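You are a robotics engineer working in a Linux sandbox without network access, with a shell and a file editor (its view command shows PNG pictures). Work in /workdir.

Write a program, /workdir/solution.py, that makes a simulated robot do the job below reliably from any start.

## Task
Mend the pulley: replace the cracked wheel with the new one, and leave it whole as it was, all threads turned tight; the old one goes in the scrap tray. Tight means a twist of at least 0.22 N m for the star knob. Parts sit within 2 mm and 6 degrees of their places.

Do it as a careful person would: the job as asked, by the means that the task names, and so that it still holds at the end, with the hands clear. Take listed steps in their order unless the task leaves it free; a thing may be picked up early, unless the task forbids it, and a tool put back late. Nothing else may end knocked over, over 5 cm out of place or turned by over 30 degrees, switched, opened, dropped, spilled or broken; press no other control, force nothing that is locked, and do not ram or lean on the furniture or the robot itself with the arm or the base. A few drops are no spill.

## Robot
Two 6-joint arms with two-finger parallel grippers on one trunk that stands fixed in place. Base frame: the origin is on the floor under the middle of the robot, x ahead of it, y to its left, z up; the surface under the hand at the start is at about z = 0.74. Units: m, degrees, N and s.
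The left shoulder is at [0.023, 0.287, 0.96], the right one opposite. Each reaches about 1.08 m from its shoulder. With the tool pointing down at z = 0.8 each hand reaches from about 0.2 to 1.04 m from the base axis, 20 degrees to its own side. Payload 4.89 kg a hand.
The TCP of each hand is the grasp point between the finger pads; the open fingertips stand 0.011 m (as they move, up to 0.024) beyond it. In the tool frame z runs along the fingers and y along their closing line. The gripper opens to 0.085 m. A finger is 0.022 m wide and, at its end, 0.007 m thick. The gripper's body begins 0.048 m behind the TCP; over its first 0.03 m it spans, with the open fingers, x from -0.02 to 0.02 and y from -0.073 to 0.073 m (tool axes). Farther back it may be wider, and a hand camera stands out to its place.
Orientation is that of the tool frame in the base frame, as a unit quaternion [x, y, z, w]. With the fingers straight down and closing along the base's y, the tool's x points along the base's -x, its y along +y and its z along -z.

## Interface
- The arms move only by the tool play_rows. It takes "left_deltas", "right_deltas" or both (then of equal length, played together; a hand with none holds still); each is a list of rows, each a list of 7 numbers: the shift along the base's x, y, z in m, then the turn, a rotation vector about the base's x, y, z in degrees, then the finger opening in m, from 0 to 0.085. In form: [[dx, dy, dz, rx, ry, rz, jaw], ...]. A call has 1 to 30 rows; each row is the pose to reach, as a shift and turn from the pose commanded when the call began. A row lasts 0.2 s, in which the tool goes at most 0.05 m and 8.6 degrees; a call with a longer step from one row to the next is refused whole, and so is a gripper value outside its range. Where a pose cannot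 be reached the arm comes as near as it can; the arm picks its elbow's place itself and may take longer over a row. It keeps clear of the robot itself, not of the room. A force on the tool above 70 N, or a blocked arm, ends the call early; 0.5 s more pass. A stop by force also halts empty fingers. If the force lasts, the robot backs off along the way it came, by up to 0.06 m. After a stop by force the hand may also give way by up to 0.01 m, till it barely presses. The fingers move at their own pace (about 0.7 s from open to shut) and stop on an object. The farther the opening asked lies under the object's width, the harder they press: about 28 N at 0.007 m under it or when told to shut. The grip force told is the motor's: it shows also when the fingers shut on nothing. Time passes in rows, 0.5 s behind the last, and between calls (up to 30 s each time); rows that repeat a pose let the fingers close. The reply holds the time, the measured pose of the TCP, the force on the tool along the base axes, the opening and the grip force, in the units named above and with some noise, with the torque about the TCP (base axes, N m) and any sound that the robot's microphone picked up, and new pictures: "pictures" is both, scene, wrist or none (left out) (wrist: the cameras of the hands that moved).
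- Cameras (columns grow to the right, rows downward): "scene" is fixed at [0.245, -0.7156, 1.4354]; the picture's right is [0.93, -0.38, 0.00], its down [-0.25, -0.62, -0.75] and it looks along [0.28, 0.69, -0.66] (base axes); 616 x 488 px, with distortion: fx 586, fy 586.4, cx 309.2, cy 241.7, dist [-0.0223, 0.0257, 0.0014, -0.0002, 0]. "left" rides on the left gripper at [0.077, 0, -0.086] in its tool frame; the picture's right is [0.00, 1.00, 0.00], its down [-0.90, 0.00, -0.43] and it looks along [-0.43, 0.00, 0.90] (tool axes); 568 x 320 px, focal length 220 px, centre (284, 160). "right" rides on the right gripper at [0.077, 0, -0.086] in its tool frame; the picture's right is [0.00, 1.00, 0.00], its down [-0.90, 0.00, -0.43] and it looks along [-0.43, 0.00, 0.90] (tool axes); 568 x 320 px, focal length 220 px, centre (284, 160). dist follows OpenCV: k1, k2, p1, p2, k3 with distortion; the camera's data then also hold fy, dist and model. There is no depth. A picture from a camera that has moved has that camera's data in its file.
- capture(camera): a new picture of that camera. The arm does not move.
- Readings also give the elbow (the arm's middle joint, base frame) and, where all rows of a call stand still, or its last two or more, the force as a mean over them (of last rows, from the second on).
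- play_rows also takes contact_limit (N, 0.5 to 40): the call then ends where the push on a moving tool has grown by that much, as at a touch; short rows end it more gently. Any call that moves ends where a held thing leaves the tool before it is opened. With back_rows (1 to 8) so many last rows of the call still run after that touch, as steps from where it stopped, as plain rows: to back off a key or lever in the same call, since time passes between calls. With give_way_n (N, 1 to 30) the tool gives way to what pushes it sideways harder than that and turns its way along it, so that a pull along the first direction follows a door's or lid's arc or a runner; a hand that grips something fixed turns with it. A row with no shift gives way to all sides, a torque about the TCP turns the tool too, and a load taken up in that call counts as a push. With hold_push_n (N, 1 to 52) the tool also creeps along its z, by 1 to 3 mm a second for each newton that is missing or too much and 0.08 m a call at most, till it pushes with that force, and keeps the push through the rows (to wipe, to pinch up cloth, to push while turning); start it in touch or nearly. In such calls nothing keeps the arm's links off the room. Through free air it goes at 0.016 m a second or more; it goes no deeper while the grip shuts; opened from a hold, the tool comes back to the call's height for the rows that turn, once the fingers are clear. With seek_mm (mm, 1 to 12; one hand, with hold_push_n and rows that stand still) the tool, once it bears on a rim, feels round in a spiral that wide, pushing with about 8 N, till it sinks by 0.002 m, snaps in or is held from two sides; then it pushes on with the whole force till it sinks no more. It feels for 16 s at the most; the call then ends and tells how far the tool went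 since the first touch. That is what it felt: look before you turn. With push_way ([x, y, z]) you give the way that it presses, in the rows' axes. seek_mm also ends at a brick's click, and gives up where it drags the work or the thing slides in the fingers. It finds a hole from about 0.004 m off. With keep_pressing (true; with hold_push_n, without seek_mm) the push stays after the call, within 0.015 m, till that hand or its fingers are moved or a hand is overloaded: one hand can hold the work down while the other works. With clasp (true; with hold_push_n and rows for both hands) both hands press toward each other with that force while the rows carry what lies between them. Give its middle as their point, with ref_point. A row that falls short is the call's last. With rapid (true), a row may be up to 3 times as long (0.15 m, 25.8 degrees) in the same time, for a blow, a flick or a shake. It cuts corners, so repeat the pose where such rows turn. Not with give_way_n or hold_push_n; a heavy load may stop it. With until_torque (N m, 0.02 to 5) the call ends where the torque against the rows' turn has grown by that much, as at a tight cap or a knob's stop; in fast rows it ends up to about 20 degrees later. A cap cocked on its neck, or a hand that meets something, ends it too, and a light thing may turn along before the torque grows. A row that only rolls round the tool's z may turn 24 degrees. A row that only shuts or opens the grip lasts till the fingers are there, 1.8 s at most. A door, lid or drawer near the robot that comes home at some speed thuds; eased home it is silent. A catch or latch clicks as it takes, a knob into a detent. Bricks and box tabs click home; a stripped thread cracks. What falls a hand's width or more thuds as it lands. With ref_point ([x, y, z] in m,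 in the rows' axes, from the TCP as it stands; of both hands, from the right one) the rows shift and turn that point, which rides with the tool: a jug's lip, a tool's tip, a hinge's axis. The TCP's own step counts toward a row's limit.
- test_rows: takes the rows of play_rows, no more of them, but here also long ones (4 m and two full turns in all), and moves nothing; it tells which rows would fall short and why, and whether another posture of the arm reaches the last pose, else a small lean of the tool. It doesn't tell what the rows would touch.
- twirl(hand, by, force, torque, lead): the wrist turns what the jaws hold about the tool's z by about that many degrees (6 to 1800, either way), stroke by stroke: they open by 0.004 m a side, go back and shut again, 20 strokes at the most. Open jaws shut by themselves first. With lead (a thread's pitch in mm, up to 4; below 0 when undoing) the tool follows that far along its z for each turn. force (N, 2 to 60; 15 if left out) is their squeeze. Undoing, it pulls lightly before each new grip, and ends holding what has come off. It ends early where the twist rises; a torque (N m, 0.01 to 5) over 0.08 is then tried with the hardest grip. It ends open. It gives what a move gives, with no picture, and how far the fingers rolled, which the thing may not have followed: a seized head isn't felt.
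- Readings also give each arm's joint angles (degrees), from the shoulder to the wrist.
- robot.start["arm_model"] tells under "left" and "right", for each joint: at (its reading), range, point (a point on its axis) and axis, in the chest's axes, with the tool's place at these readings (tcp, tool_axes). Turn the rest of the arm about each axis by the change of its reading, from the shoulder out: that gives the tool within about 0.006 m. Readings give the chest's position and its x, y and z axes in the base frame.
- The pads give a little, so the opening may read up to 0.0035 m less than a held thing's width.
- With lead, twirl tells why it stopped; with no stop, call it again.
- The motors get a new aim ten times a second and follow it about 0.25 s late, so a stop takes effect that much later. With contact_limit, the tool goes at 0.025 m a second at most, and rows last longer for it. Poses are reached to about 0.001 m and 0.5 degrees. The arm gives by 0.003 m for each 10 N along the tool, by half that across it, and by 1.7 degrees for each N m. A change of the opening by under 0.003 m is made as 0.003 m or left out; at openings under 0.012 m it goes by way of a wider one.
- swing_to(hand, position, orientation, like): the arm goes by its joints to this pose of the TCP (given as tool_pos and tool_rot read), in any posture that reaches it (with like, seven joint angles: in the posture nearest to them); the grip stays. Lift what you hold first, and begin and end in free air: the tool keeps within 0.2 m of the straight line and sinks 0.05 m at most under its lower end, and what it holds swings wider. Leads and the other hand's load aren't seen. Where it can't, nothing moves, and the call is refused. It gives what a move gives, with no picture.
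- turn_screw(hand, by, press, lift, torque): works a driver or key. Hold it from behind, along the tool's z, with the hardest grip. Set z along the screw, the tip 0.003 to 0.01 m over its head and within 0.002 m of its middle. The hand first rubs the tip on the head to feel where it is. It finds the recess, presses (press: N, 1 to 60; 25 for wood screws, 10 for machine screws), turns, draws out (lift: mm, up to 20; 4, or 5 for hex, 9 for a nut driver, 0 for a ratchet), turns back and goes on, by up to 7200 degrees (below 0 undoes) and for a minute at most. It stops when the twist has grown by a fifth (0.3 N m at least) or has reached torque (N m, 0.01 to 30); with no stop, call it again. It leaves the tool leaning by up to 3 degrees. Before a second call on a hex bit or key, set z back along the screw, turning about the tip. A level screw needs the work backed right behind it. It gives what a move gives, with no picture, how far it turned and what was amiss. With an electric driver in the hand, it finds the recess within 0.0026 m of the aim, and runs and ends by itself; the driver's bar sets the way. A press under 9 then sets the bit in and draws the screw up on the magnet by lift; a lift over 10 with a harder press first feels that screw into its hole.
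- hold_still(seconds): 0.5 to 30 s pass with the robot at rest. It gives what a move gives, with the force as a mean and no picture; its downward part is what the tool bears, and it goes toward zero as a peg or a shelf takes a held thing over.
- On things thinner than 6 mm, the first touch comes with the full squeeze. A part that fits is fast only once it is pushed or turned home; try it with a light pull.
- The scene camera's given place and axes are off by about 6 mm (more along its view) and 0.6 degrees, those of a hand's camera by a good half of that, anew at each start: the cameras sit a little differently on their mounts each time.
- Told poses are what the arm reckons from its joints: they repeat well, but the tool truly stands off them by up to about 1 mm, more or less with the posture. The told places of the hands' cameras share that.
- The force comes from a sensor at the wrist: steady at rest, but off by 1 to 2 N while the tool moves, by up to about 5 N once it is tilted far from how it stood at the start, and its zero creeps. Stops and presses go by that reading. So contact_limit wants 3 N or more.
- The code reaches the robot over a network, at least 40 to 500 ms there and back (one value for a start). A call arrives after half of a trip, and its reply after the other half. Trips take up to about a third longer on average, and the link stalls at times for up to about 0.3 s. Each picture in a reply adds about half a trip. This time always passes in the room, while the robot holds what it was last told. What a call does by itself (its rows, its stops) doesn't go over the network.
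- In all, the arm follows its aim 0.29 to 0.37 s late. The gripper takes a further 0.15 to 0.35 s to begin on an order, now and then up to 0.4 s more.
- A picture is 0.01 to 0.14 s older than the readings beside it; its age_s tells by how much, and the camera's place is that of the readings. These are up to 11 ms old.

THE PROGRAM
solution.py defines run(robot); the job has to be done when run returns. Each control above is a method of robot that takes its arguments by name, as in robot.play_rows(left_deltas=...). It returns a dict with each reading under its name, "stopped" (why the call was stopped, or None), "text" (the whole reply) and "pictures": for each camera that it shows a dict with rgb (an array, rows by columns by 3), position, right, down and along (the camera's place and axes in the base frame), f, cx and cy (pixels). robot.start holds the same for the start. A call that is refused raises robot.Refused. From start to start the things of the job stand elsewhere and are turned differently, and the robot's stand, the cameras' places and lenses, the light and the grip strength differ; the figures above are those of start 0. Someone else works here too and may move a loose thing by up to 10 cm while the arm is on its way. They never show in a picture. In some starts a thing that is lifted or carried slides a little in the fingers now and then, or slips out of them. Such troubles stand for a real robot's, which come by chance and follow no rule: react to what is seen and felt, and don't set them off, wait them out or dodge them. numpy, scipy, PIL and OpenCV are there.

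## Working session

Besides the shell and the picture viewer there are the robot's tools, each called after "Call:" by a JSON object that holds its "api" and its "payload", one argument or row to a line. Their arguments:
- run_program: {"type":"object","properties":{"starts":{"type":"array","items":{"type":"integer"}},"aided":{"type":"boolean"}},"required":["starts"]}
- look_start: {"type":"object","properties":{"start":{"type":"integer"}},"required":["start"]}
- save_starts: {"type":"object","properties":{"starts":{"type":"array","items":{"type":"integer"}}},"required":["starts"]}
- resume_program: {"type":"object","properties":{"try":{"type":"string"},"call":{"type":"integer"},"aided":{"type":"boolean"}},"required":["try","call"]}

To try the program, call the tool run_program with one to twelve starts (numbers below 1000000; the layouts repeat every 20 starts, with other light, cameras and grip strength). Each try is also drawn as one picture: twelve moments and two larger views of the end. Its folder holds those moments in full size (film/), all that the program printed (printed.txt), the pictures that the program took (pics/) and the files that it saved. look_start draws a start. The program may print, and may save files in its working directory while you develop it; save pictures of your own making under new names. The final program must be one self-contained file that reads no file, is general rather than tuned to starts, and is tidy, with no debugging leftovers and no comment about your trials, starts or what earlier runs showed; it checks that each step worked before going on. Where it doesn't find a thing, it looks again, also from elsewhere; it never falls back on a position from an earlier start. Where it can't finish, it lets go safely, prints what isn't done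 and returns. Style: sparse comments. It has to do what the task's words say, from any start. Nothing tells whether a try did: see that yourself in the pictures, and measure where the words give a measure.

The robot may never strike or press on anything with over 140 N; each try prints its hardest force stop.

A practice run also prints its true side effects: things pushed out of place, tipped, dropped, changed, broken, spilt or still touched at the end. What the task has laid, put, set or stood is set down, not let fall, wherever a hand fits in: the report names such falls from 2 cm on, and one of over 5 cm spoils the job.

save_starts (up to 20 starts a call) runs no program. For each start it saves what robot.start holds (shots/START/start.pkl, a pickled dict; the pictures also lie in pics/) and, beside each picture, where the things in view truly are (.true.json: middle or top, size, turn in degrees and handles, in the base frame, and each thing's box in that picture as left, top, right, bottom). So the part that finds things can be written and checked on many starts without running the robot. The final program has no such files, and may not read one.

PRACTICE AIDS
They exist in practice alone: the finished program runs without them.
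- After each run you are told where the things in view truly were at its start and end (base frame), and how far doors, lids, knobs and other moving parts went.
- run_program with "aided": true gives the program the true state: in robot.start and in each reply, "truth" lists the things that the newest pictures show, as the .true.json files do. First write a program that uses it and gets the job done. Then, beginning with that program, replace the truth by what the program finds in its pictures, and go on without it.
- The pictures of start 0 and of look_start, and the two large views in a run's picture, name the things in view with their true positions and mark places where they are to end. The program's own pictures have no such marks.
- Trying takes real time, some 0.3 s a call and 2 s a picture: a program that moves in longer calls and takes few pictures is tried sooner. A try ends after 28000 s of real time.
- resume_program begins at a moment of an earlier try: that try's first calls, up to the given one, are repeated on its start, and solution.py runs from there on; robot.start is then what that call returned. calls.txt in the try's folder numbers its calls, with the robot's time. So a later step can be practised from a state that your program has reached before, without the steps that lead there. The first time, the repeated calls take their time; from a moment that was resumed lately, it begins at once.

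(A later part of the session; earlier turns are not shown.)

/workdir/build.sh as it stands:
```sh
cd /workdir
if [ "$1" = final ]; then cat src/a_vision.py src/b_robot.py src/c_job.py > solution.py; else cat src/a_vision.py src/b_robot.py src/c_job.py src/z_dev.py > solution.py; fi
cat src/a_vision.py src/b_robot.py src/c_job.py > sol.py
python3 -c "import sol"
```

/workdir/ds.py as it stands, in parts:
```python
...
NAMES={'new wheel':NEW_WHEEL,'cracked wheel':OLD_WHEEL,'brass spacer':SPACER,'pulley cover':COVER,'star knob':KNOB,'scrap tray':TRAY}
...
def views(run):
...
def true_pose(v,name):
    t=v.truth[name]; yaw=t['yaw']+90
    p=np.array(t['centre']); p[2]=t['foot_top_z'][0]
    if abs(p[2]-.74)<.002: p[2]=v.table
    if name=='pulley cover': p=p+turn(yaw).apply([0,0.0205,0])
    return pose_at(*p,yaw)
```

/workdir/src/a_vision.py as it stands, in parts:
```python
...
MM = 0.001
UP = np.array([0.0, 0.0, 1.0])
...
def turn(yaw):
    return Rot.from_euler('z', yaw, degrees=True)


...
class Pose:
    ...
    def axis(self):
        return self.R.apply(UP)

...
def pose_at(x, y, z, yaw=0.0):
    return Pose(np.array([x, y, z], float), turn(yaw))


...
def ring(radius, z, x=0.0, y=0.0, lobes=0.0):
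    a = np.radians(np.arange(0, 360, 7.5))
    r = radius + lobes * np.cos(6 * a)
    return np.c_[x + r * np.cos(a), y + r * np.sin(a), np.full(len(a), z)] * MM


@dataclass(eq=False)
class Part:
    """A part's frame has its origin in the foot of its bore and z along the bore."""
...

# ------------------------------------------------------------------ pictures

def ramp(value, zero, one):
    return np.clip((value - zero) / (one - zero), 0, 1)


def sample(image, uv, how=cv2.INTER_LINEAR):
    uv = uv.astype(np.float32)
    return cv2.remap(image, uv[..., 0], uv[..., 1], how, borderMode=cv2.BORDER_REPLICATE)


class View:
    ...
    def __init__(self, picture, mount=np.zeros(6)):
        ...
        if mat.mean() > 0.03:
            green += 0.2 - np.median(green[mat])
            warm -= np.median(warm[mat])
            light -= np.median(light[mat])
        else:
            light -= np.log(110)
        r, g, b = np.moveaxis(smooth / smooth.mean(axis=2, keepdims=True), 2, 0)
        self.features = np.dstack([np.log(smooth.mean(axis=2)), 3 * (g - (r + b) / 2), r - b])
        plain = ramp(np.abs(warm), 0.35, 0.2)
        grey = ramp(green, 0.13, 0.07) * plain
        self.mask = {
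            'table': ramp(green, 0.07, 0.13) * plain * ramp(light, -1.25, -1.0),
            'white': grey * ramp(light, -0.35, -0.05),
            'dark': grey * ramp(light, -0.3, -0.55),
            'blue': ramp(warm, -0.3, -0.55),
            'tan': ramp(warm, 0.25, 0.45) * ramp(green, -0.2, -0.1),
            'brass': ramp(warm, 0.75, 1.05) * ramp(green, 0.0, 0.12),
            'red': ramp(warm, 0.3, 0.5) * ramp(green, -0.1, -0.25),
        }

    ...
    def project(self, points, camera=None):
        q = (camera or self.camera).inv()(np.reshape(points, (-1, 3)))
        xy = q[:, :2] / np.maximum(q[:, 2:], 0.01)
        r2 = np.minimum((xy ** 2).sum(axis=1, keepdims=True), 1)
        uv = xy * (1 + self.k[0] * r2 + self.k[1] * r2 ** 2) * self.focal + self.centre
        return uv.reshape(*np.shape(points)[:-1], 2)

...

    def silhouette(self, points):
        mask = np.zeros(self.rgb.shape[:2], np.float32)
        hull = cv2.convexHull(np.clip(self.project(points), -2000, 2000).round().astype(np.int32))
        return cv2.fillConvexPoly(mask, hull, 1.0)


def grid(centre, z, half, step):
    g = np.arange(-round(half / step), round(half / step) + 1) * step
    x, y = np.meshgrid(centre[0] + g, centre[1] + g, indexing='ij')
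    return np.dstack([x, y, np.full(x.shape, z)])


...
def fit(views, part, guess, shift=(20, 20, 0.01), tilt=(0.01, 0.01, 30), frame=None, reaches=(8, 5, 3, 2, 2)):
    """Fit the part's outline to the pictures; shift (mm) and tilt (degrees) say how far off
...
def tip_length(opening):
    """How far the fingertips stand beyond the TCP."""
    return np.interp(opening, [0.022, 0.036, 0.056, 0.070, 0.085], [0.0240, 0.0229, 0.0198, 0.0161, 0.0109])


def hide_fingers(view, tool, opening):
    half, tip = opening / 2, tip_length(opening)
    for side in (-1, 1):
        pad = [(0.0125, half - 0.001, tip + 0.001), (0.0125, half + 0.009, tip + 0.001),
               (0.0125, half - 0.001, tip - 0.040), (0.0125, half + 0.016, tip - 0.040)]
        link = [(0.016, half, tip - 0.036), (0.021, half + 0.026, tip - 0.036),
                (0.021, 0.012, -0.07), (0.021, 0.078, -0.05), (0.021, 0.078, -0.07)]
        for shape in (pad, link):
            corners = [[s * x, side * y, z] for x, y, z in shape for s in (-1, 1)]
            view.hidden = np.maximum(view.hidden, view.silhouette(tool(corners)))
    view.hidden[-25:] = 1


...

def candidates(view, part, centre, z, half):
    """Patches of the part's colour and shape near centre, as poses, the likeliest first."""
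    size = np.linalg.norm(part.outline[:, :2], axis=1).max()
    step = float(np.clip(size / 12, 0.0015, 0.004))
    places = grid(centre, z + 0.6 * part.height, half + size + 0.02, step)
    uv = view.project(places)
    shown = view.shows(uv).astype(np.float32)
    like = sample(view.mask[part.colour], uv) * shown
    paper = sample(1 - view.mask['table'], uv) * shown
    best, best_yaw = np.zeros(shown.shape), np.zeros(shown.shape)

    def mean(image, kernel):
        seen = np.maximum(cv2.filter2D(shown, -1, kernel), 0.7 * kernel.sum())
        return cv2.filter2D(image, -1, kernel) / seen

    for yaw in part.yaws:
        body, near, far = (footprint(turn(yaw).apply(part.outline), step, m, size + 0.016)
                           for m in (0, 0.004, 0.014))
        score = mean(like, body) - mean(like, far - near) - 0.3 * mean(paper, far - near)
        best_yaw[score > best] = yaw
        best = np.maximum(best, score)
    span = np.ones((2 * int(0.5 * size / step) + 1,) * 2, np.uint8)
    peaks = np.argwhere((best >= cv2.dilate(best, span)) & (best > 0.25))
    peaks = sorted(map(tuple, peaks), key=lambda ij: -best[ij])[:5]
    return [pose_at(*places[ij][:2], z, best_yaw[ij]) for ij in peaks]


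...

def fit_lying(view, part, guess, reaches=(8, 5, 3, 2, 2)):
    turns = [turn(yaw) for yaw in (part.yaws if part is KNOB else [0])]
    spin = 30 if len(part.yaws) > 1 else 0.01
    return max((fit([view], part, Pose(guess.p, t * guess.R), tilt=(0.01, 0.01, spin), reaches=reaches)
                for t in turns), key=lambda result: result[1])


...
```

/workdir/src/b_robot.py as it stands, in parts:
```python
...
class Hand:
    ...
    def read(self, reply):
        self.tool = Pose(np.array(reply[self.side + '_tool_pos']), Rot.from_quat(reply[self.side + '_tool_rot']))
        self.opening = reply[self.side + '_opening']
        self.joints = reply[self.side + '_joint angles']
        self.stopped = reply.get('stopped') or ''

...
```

```bash
cd /workdir && cat ds.py lg.py slips.py mont.py cm.py && ls runs | tail -40 && ls shots | head -30
```

```text
import re,glob,pickle,numpy as np,cv2
from sol import *
from lg import load
from mont import mont
NAMES={'new wheel':NEW_WHEEL,'cracked wheel':OLD_WHEEL,'brass spacer':SPACER,'pulley cover':COVER,'star knob':KNOB,'scrap tray':TRAY}
def mounts(run):
    m={'left':np.zeros(6),'right':np.zeros(6)}; table=0.74
    for l in open(f'runs/{run}/notes.txt'):
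        if '] screws' in l:
            g=re.findall(r'\[([-\d.e\s]+)\]',l.split('screws')[1])
            v=[np.array(x.split(),float) for x in g]
            if len(v)==2: m['left']=v[1]; table=v[0][2]
            else: m['right']=v[0]
    return m,table
def views(run):
    st,log=load(run); m,table=mounts(run); last=st
    for i,(name,kw,r) in enumerate(log,1):
        if name!='capture': last=r; continue
        s=kw['camera']
        if s=='scene': continue
        v=View(r['pictures'][s],m[s]); v.tool=Pose(np.array(last[s+'_tool_pos']),Rot.from_quat(last[s+'_tool_rot'])); v.opening=last[s+'_opening']
        hide_fingers(v,v.tool,v.opening); v.truth={t['name']:t for t in r.get('truth',[])}; v.i=i; v.run=run; v.table=table; v.side=s
        yield v
def view(run,i):
    return next(v for v in views(run) if v.i==i)
def draw(v,part,pose,sc=4,half=60,edges=True):
    c=v.project(pose(part.outline)).mean(0).round().astype(int)
    M=np.array([[sc,0,-(c[0]-half)*sc],[0,sc,-(c[1]-half)*sc]],float)
    src=v.rgb[:,:,::-1].copy(); src[...,2]+=25*v.hidden
    im=np.clip(cv2.warpAffine(src,M,(int(2*half*sc),)*2,flags=cv2.INTER_CUBIC)*1.3,0,255).astype(np.uint8)
    if not edges: return im
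    pts,_=outline_samples(v,part,pose,150)
    for u in v.project(pose(pts)): cv2.circle(im,tuple((M[:,:2]@u+M[:,2]).round().astype(int)),0,(0,255,255),-1)
    for u in find_edges(v,part,pose,2)[2]: cv2.circle(im,tuple((M[:,:2]@u+M[:,2]).round().astype(int)),1,(0,0,255),-1)
    return im
def true_pose(v,name):
    t=v.truth[name]; yaw=t['yaw']+90
    p=np.array(t['centre']); p[2]=t['foot_top_z'][0]
    if abs(p[2]-.74)<.002: p[2]=v.table
    if name=='pulley cover': p=p+turn(yaw).apply([0,0.0205,0])
    return pose_at(*p,yaw)
import sys,pickle,numpy as np
def load(run):
    return pickle.load(open(f'runs/{run}/log.pkl','rb'))
def show(run,a,b,text=False):
    start,log=load(run)
    for i in range(a,min(b+1,len(log)+1)):
        name,kw,r=log[i-1]
        if name=='capture':
            print(i,'capture',kw['camera'],[(t['name'],t.get('centre'),t.get('yaw'),t.get('tilt')) for t in r.get('truth',[]) if t['name'] not in('scrap','leaflet')] if text else ''); continue
        side='right' if 'right_deltas' in kw or kw.get('hand')=='right' else 'left'
        rows=kw.get(side+'_deltas'); opt={k:v for k,v in kw.items() if 'deltas' not in k and k!='hand'}
        print(i,side[0],round(r['time']),name[:5],(len(rows),np.round(rows[-1],3).tolist()) if rows else '',opt or '','->',r[side+'_tool_pos'],'o',r[side+'_opening'],'g',r[side+'_grasp_force'],'F',r[side+'_contact_force'],(r['stopped'] or '')[:110])
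        if text=='full': print('    ',r['text'][:600])
if __name__=='__main__':
    show(sys.argv[1],int(sys.argv[2]),int(sys.argv[3]),sys.argv[4] if len(sys.argv)>4 else False)
import sys,glob
from lg import *
from scipy.spatial.transform import Rotation as Rot
def scan(run):
    st,log=load(run); prev=None; n=0
    for i,(name,kw,r) in enumerate(log,1):
        if name=='capture': continue
        side='right' if 'right_deltas' in kw or kw.get('hand')=='right' else 'left'
        rows=kw.get(side+'_deltas')
        if not rows or rows[-1][6]!=0: prev=None; continue
        p=np.array(r[side+'_tool_pos']); R=Rot.from_quat(r[side+'_tool_rot'])
        T=[t for t in r.get('truth',[]) if 'centre' in t and t['name'] not in('scrap tray','leaflet')]
        if prev is None:
            w=r[side+'_opening']
            T=[t for t in T if abs(t['size'][1]-w)<0.004 or (t['name']=='pulley cover' and abs(w-.028)<.002)]
            if not T: prev=('?',None,r['time'],0,p); continue
            t=min(T,key=lambda t:np.linalg.norm(np.array(t['centre'])-p))
            prev=(t['name'],R.inv().apply(np.array(t['centre'])-p),r['time'],t['tilt'],p); n+=1; continue
        t=[t for t in T if t['name']==prev[0]]
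        left='left the tool' in (r['stopped'] or '')
        if t:
            t=t[0]; rel=R.inv().apply(np.array(t['centre'])-p)
            if np.linalg.norm(rel-prev[1])>0.0025 or abs(t['tilt']-prev[3])>3 or left:
                print(run,i,prev[0],'OUT' if left else 'slide',np.round((rel-prev[1])*1000,1),'tilt',t['tilt'],'at',t['centre'],'o',r[side+'_opening'],'dt',round(r['time']-prev[2],1),'from',np.round((p-prev[4])*1000),list(k for k in kw if 'delt' not in k))
                prev=(prev[0],rel,prev[2],t['tilt'],prev[4])
        elif left: print(run,i,prev[0],'OUT')
for pat in sys.argv[1:]:
    for d in sorted(glob.glob('runs/'+pat)): scan(d[5:])
import sys,cv2,numpy as np
def mont(files,out,cols=3,scale=1.0,crop=None):
    ims=[]
    for f in files:
        im=cv2.imread(f) if isinstance(f,str) else f
        if crop: im=im[crop[1]:crop[3],crop[0]:crop[2]]
        im=cv2.resize(im,None,fx=scale,fy=scale,interpolation=cv2.INTER_CUBIC)
        if isinstance(f,str): cv2.putText(im,f.split('/')[-1][:-4],(4,14),0,0.5,(0,255,255),1)
        ims.append(im)
    h=max(i.shape[0] for i in ims); w=max(i.shape[1] for i in ims)
    ims=[cv2.copyMakeBorder(i,0,h-i.shape[0],0,w-i.shape[1],0) for i in ims]
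    while len(ims)%cols: ims.append(ims[0]*0)
    cv2.imwrite(out,np.vstack([np.hstack(ims[j:j+cols]) for j in range(0,len(ims),cols)]))
if __name__=='__main__':
    crop=None if sys.argv[3]=='-' else [int(x) for x in sys.argv[3].split(',')]
    mont(sys.argv[4:],'v/m.png',int(sys.argv[1]),float(sys.argv[2]),crop)
from cs import *
def cls(v):
    F=feats(v); light,green,warm=np.moveaxis(F,2,0)
    plain=ramp(np.abs(warm),.35,.2)
    M={'olive':(ramp(warm,.3,.45)*ramp(green,.11,.135)*ramp(warm,1.1,.9),(0,200,200)),
       'ivory':(ramp(green,.13,.07)*plain*ramp(warm,.035,.065)*ramp(light,-.35,-.05),(255,255,255)),
       'black':(ramp(light,-.75,-.95)*ramp(np.abs(warm),.25,.15),(200,0,200)),
       'dark':(v.mask['dark'],(50,0,50)),
       'brass':(v.mask['brass'],(0,0,255)),'blue':(v.mask['blue'],(255,80,0)),'table':(v.mask['table'],(0,60,0))}
    return np.clip(sum(m[...,None]*np.array(c) for m,c in M.values()),0,255).astype(np.uint8)
if __name__=='__main__':
    V={v.i:v for v in views('016_start10')}
    print(list(V))
    K=list(V); ims=[]
    for i in (K[2],K[10],K[11],K[-10],K[-7],K[-1]):
        ims+= [V[i].rgb[:,:,::-1].astype(np.uint8),cls(V[i])]
    mont(ims,'v/m.png',4,.85)
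006_start0
007_start0
007_start13
007_start18
007_start19
007_start3
007_start9
008_start0
009_start0
010_start0
011_start0
012_start0
013_start0
014_start0
015_start1
015_start10
015_start11
015_start12
015_start2
015_start3
015_start4
015_start5
015_start6
015_start7
015_start8
015_start9
016_start10
016_start13
016_start14
016_start15
016_start16
016_start17
016_start18
016_start19
016_start2
016_start5
016_start6
016_start8
017_start16
018_start0
0
1
10
11
12
13
14
15
16
17
18
19
2
3
4
5
6
7
8
9
```

View /workdir/start0/pics/000_scene.png

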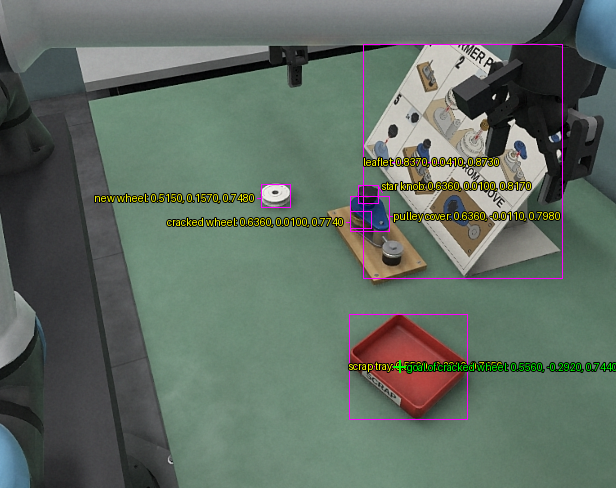

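```bash
cd /workdir && python3 - <<'E'
import re
s=open('src/a_vision.py').read()
s=s.replace("""            'dark': grey * ramp(light, -0.3, -0.55),
""","""            'ivory': grey * ramp(light, -0.35, -0.05) * ramp(tint, 0.025, 0.055),
            'dark': grey * ramp(light, -0.3, -0.55),
            'black': np.maximum(grey * ramp(light, -0.3, -0.55), ramp(light, -0.75, -0.95) * ramp(np.abs(warm), 0.25, 0.15)),
            'olive': ramp(warm, 0.25, 0.45) * ramp(green, 0.11, 0.135) * ramp(warm, 1.1, 0.9),
""")
s=s.replace("""        plain = ramp(np.abs(warm), 0.35, 0.2)
""","""        tint = cv2.GaussianBlur(warm, (0, 0), 0.8)
        plain = ramp(np.abs(warm), 0.35, 0.2)
""")
open('src/a_vision.py','w').write(s)
E
sh build.sh; cat > t4.py <<'E'
from ds import *
import os
res={}
for d in sorted(glob.glob('runs/01[456]_*')):
    run=d[5:]
    for v in views(run):
        h=v.tool.p[2]-v.table
        if v.opening<0.04: continue
        for name,cols in (('new wheel',('white','ivory')),('cracked wheel',('tan','olive')),('star knob',('dark','black'))):
            if name not in v.truth: continue
            t=v.truth[name]; part=NAMES[name]
            if abs(t['foot_top_z'][0]-.74)>.002 or t['tilt']>3: continue
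            tp=true_pose(v,name)
            if np.linalg.norm((tp.p-v.tool.p)[:2])>0.025 or h>0.14: continue
            for c in cols:
                part.colour=c
                p,q=fit_lying(v,part,Pose(tp.p+[.001,.001,0],tp.R))
                res.setdefault((name,c,h>0.1),[]).append([*(p.p-tp.p)[:2]*1000,q])
for k,r in sorted(res.items()):
    r=np.array(r); print(k,len(r),'mean',r.mean(0).round(2),'sd',r.std(0).round(2),'min q',r[:,2].min().round(2),'max',abs(r[:,:2]).max().round(1))
E
python3 t4.py
```

```text
('cracked wheel', 'olive', np.False_) 8 mean [-0.01 -0.27  0.98] sd [0.86 0.41 0.03] min q 0.92 max 1.5
('cracked wheel', 'olive', np.True_) 7 mean [ 0.1  -0.23  0.99] sd [0.8  0.47 0.02] min q 0.96 max 1.1
('cracked wheel', 'tan', np.False_) 8 mean [ 0.01 -0.27  0.98] sd [0.86 0.41 0.03] min q 0.92 max 1.5
('cracked wheel', 'tan', np.True_) 7 mean [ 0.08 -0.24  0.99] sd [0.8  0.47 0.01] min q 0.97 max 1.1
('new wheel', 'ivory', np.False_) 17 mean [-0.28  0.11  0.99] sd [0.62 0.46 0.02] min q 0.9 max 1.2
('new wheel', 'ivory', np.True_) 17 mean [-0.21 -0.02  0.98] sd [0.72 0.53 0.06] min q 0.74 max 1.4
('new wheel', 'white', np.False_) 17 mean [-0.28  0.11  0.99] sd [0.62 0.46 0.02] min q 0.9 max 1.2
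('new wheel', 'white', np.True_) 17 mean [-0.2  -0.02  1.  ] sd [0.71 0.52 0.01] min q 0.99 max 1.4
('star knob', 'black', np.False_) 22 mean [-0.38  0.08  0.79] sd [0.62 0.42 0.04] min q 0.74 max 1.5
('star knob', 'black', np.True_) 22 mean [-0.35 -0.04  0.89] sd [0.59 0.45 0.06] min q 0.81 max 1.6
('star knob', 'dark', np.False_) 22 mean [0.09 0.06 1.  ] sd [0.6  0.43 0.  ] min q 0.99 max 1.4
('star knob', 'dark', np.True_) 22 mean [-0.19 -0.05  0.99] sd [0.6  0.45 0.01] min q 0.94 max 1.4
```

```bash
cd /workdir && cp -r src src_v1 && python3 - <<'E'
s=open('src/a_vision.py').read()
a=s.index("@dataclass(eq=False)\nclass Part"); b=s.index("# ------------------------------------------------------------------ pictures")
s=s[:a]+'''def disc(radius, foot, top, **shape):
    return np.vstack([ring(radius, foot, **shape), ring(radius, top, **shape)])


@dataclass(eq=False)
class Part:
    """Its frame has the origin in the foot of the bore and z along the bore. The outline is the edge
    that shows when it lies flat; the pieces are convex and make up its body, which has the shade."""
    name: str
    colour: str
    outline: np.ndarray
    height: float
    yaws: range = range(1)
    shade: str = ''
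    pieces: tuple = ()
    width: float = 0.0
    grip_z: float = 0.0
    seat_z: float = 0.0
    base_z: float = 0.0

    @property
    def body(self):
        return np.vstack(self.pieces)

    @property
    def waist(self):
        """The point of the bore that comes between the finger pads."""
        return UP * (self.grip_z - tip_length(self.width) + min(0.007, self.height / 3))


WHEEL = dict(outline=disc(28.3, 0, 13.5), height=0.016, pieces=(disc(28, 0.5, 15),),
             width=0.056, grip_z=0.0220, seat_z=0.026, base_z=0.026)
NEW_WHEEL = Part('new wheel', 'white', shade='ivory', **WHEEL)
OLD_WHEEL = Part('cracked wheel', 'olive', shade='olive', **WHEEL)
SPACER = Part('spacer', 'brass', disc(11.1, 0.3, 6.5), 0.008, shade='brass', pieces=(disc(11, 0, 8),),
              width=0.022, grip_z=0.0252, seat_z=0.042, base_z=0.042)
PLATE = np.vstack([disc(29.4, 0.3, 3.5), disc(13.7, 0.3, 3.5, y=-56)])
COVER = Part('cover', 'blue', np.vstack([PLATE, ring(13.5, 16)]), 0.016, range(0, 360, 15),
             shade='blue', pieces=(PLATE, disc(14, 0, 16)),
             width=0.028, grip_z=0.0312, seat_z=0.0503, base_z=0.050)
KNOB = Part('star knob', 'dark', disc(15.8, 15.5, 16.5, lobes=2.8), 0.021, range(0, 60, 20),
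            shade='black', pieces=(disc(8.5, 0, 21), disc(17.2, 8, 18.5)),
            width=0.036, grip_z=0.0255, seat_z=0.0663, base_z=0.0663)
TRAY = Part('scrap tray', 'red', np.vstack([disc(11, 4, 26, x=x, y=y) for x in (-43.5, 43.5) for y in (-54, 54)]),
            0.030, range(0, 180, 10))
TRAY_FLOOR = 0.004

# The board's frame has its origin on the table under the axle; the pin lies along -y.
BOARD = Part('pulley board', 'wood',
             np.array([[x, y, z] for x in (-0.05, 0.05) for y in (0.060, -0.135) for z in (0, 0.01)]), 0.010,
             range(0, 180, 10))
SCREWS = np.array([[x, y, 0.010] for x in (-0.04, 0.04) for y in (0.050, -0.125)])
IDLER = disc(19, 10, 47, y=-102)
STUD_TOP = 0.0776
FITTINGS = np.array([(0, 4, 78), (0, 29, 23), (-30, 20, 23), (-56, 12, 57), (-78, 8, 40), (-102, 17, 47)]) * MM


'''+s[b:]
s=s.replace("'tan': ramp(warm, 0.25","'wood': ramp(warm, 0.25")
s=s.replace('''    def silhouette(self, points):
        mask = np.zeros(self.rgb.shape[:2], np.float32)
        hull = cv2.convexHull(np.clip(self.project(points), -2000, 2000).round().astype(np.int32))
        return cv2.fillConvexPoly(mask, hull, 1.0)
''','''    def silhouette(self, *pieces):
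        mask = np.zeros(self.rgb.shape[:2], np.uint8)
        for points in pieces:
            corners = (np.clip(self.project(points), -2000, 2000) * 8).round().astype(np.int32)
            cv2.fillConvexPoly(mask, cv2.convexHull(corners), 1, shift=3)
        return mask

    def hide(self, points):
        self.hidden = np.maximum(self.hidden, self.silhouette(points))
''')
s=s.replace('''            corners = [[s * x, side * y, z] for x, y, z in shape for s in (-1, 1)]
            view.hidden = np.maximum(view.hidden, view.silhouette(tool(corners)))
''','''            view.hide(tool([[s * x, side * y, z] for x, y, z in shape for s in (-1, 1)]))
''')
s=s.replace('''def candidates(view, part, centre, z, half):
    """Patches of the part's colour and shape near centre, as poses, the likeliest first."""''','''def candidates(view, part, colour, centre, z, half, least=0.25):
    """Patches of this colour and the part's shape near centre, as poses, the likeliest first."""''')
s=s.replace("like = sample(view.mask[part.colour], uv) * shown","like = sample(view.mask[colour], uv) * shown")
s=s.replace("(best > 0.25))","(best > least))")
s=s.replace('''def fit_lying(view, part, guess, reaches=(8, 5, 3, 2, 2)):
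    turns = [turn(yaw) for yaw in (part.yaws if part is KNOB else [0])]
    spin = 30 if len(part.yaws) > 1 else 0.01
    return max((fit([view], part, Pose(guess.p, t * guess.R), tilt=(0.01, 0.01, spin), reaches=reaches)
                for t in turns), key=lambda result: result[1])
''','''def fit_lying(view, part, guess):
    turns = {KNOB: KNOB.yaws, TRAY: (0, 90)}.get(part, (0,))
    spin = 30 if len(part.yaws) > 1 else 0.01
    return max((fit([view], part, guess * pose_at(0, 0, 0, yaw), tilt=(0.01, 0.01, spin)) for yaw in turns),
               key=lambda result: result[1])


def climb(score, pose, pivot, sizes):
    """Shift the pose and turn it about the pivot for as long as the score grows."""
    best = score(pose)
    for size in sizes:
        moves = np.r_[np.eye(6), -np.eye(6)] * size * np.repeat([MM, np.radians(5)], 3)
        last = -np.inf
        while best > last:
            last = best
            for move in moves:
                R = Rot.from_rotvec(move[3:]) * pose.R
                trial = Pose(pose(pivot) + move[:3] - R.apply(pivot), R)
                if (value := score(trial)) > best:
                    best, pose = value, trial
    return best, pose


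def fit_fallen(views, part, hint):
    """The pose of a part that may lie any way up near the hint, which is on the table,
    and how well its silhouette agrees with its shade in the views."""
    body = part.body[::4]
    middle = (body.min(axis=0) + body.max(axis=0)) / 2
    size = np.linalg.norm(body - middle, axis=1).max()
    masks = [view.mask[part.shade] * (1 - view.hidden) for view in views]
    places = np.vstack([grid(hint, hint[2] + z, 0.045, 0.003) for z in np.arange(0.004, 0.095, 0.004)])
    votes = sum(np.sqrt(sample(cv2.GaussianBlur(mask, (0, 0), 400 * size), view.project(places)))
                for view, mask in zip(views, masks))
    centre = places.reshape(-1, 3)[votes.argmax()]
    ball = centre + 1.5 * size * Rot.create_group('I').apply(UP)
    totals = [cv2.sumElems(mask * view.silhouette(ball))[0] for view, mask in zip(views, masks)]

    def score(pose):
        shares = []
        for view, mask, total in zip(views, masks, totals):
            shape = view.silhouette(*(pose(piece[::2]) for piece in part.pieces))
            area = cv2.countNonZero(shape)
            both, unseen = (area * cv2.mean(image, shape)[0] for image in (mask, view.hidden))
            shares.append(both / max(area - unseen + total - both, 0.5 * area, 1))
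        gap = pose(body)[:, 2].min() - hint[2]
        return np.mean(shares) - np.interp(gap, [-0.02, -0.001, 0.001, 0.008], [0.4, 0, 0, 0.03])

    turns = [Rot.from_euler('ZYZ', (heading, tilt, spin - heading), degrees=True)
             for tilt in range(0, 181, 30) for heading in range(0, 360 if tilt % 180 else 1, 30)
             for spin in range(0, 360 if part is COVER else 1, 30)]
    starts = sorted((Pose(centre - R.apply(middle), R) for R in turns), key=score, reverse=True)
    rough = sorted((climb(score, pose, middle, (4, 2)) for pose in starts[:12]), key=lambda entry: -entry[0])
    quality, pose = max((climb(score, pose, middle, (2, 1, 0.5)) for _, pose in rough[:4]), key=lambda entry: entry[0])

    over = pose.tilt > 90 and part is not COVER
    if part is KNOB and abs(pose.axis[2]) < 0.8:
        over = False
    elif part is KNOB:
        # The brass insert shows only in the knob's foot.
        brass = np.mean([cv2.mean(view.mask['brass'], view.silhouette(pose(body)))[0] for view in views])
        over = (brass > 0.01) != (pose.tilt > 90)
    if over:
        pose = pose * Pose(2 * part.waist, Rot.from_euler('x', 180, degrees=True))
    return pose, quality
''')
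open('src/a_vision.py','w').write(s)
E
python3 - <<'E'
import sys; sys.path.insert(0,'/workdir')
exec(open('/workdir/src/a_vision.py').read())
for p in (NEW_WHEEL,SPACER,COVER,KNOB): print(p.name,p.waist,tip_length(p.width), p.grip_z-tip_length(p.width))
E
```

```text
new wheel [0.         0.         0.00753333] 0.0198 0.002199999999999997
spacer [0.         0.         0.00386667] 0.024 0.0011999999999999997
cover [0.         0.         0.01300476] 0.02352857142857143 0.007671428571428569
star knob [0.     0.     0.0096] 0.0229 0.002599999999999998
```

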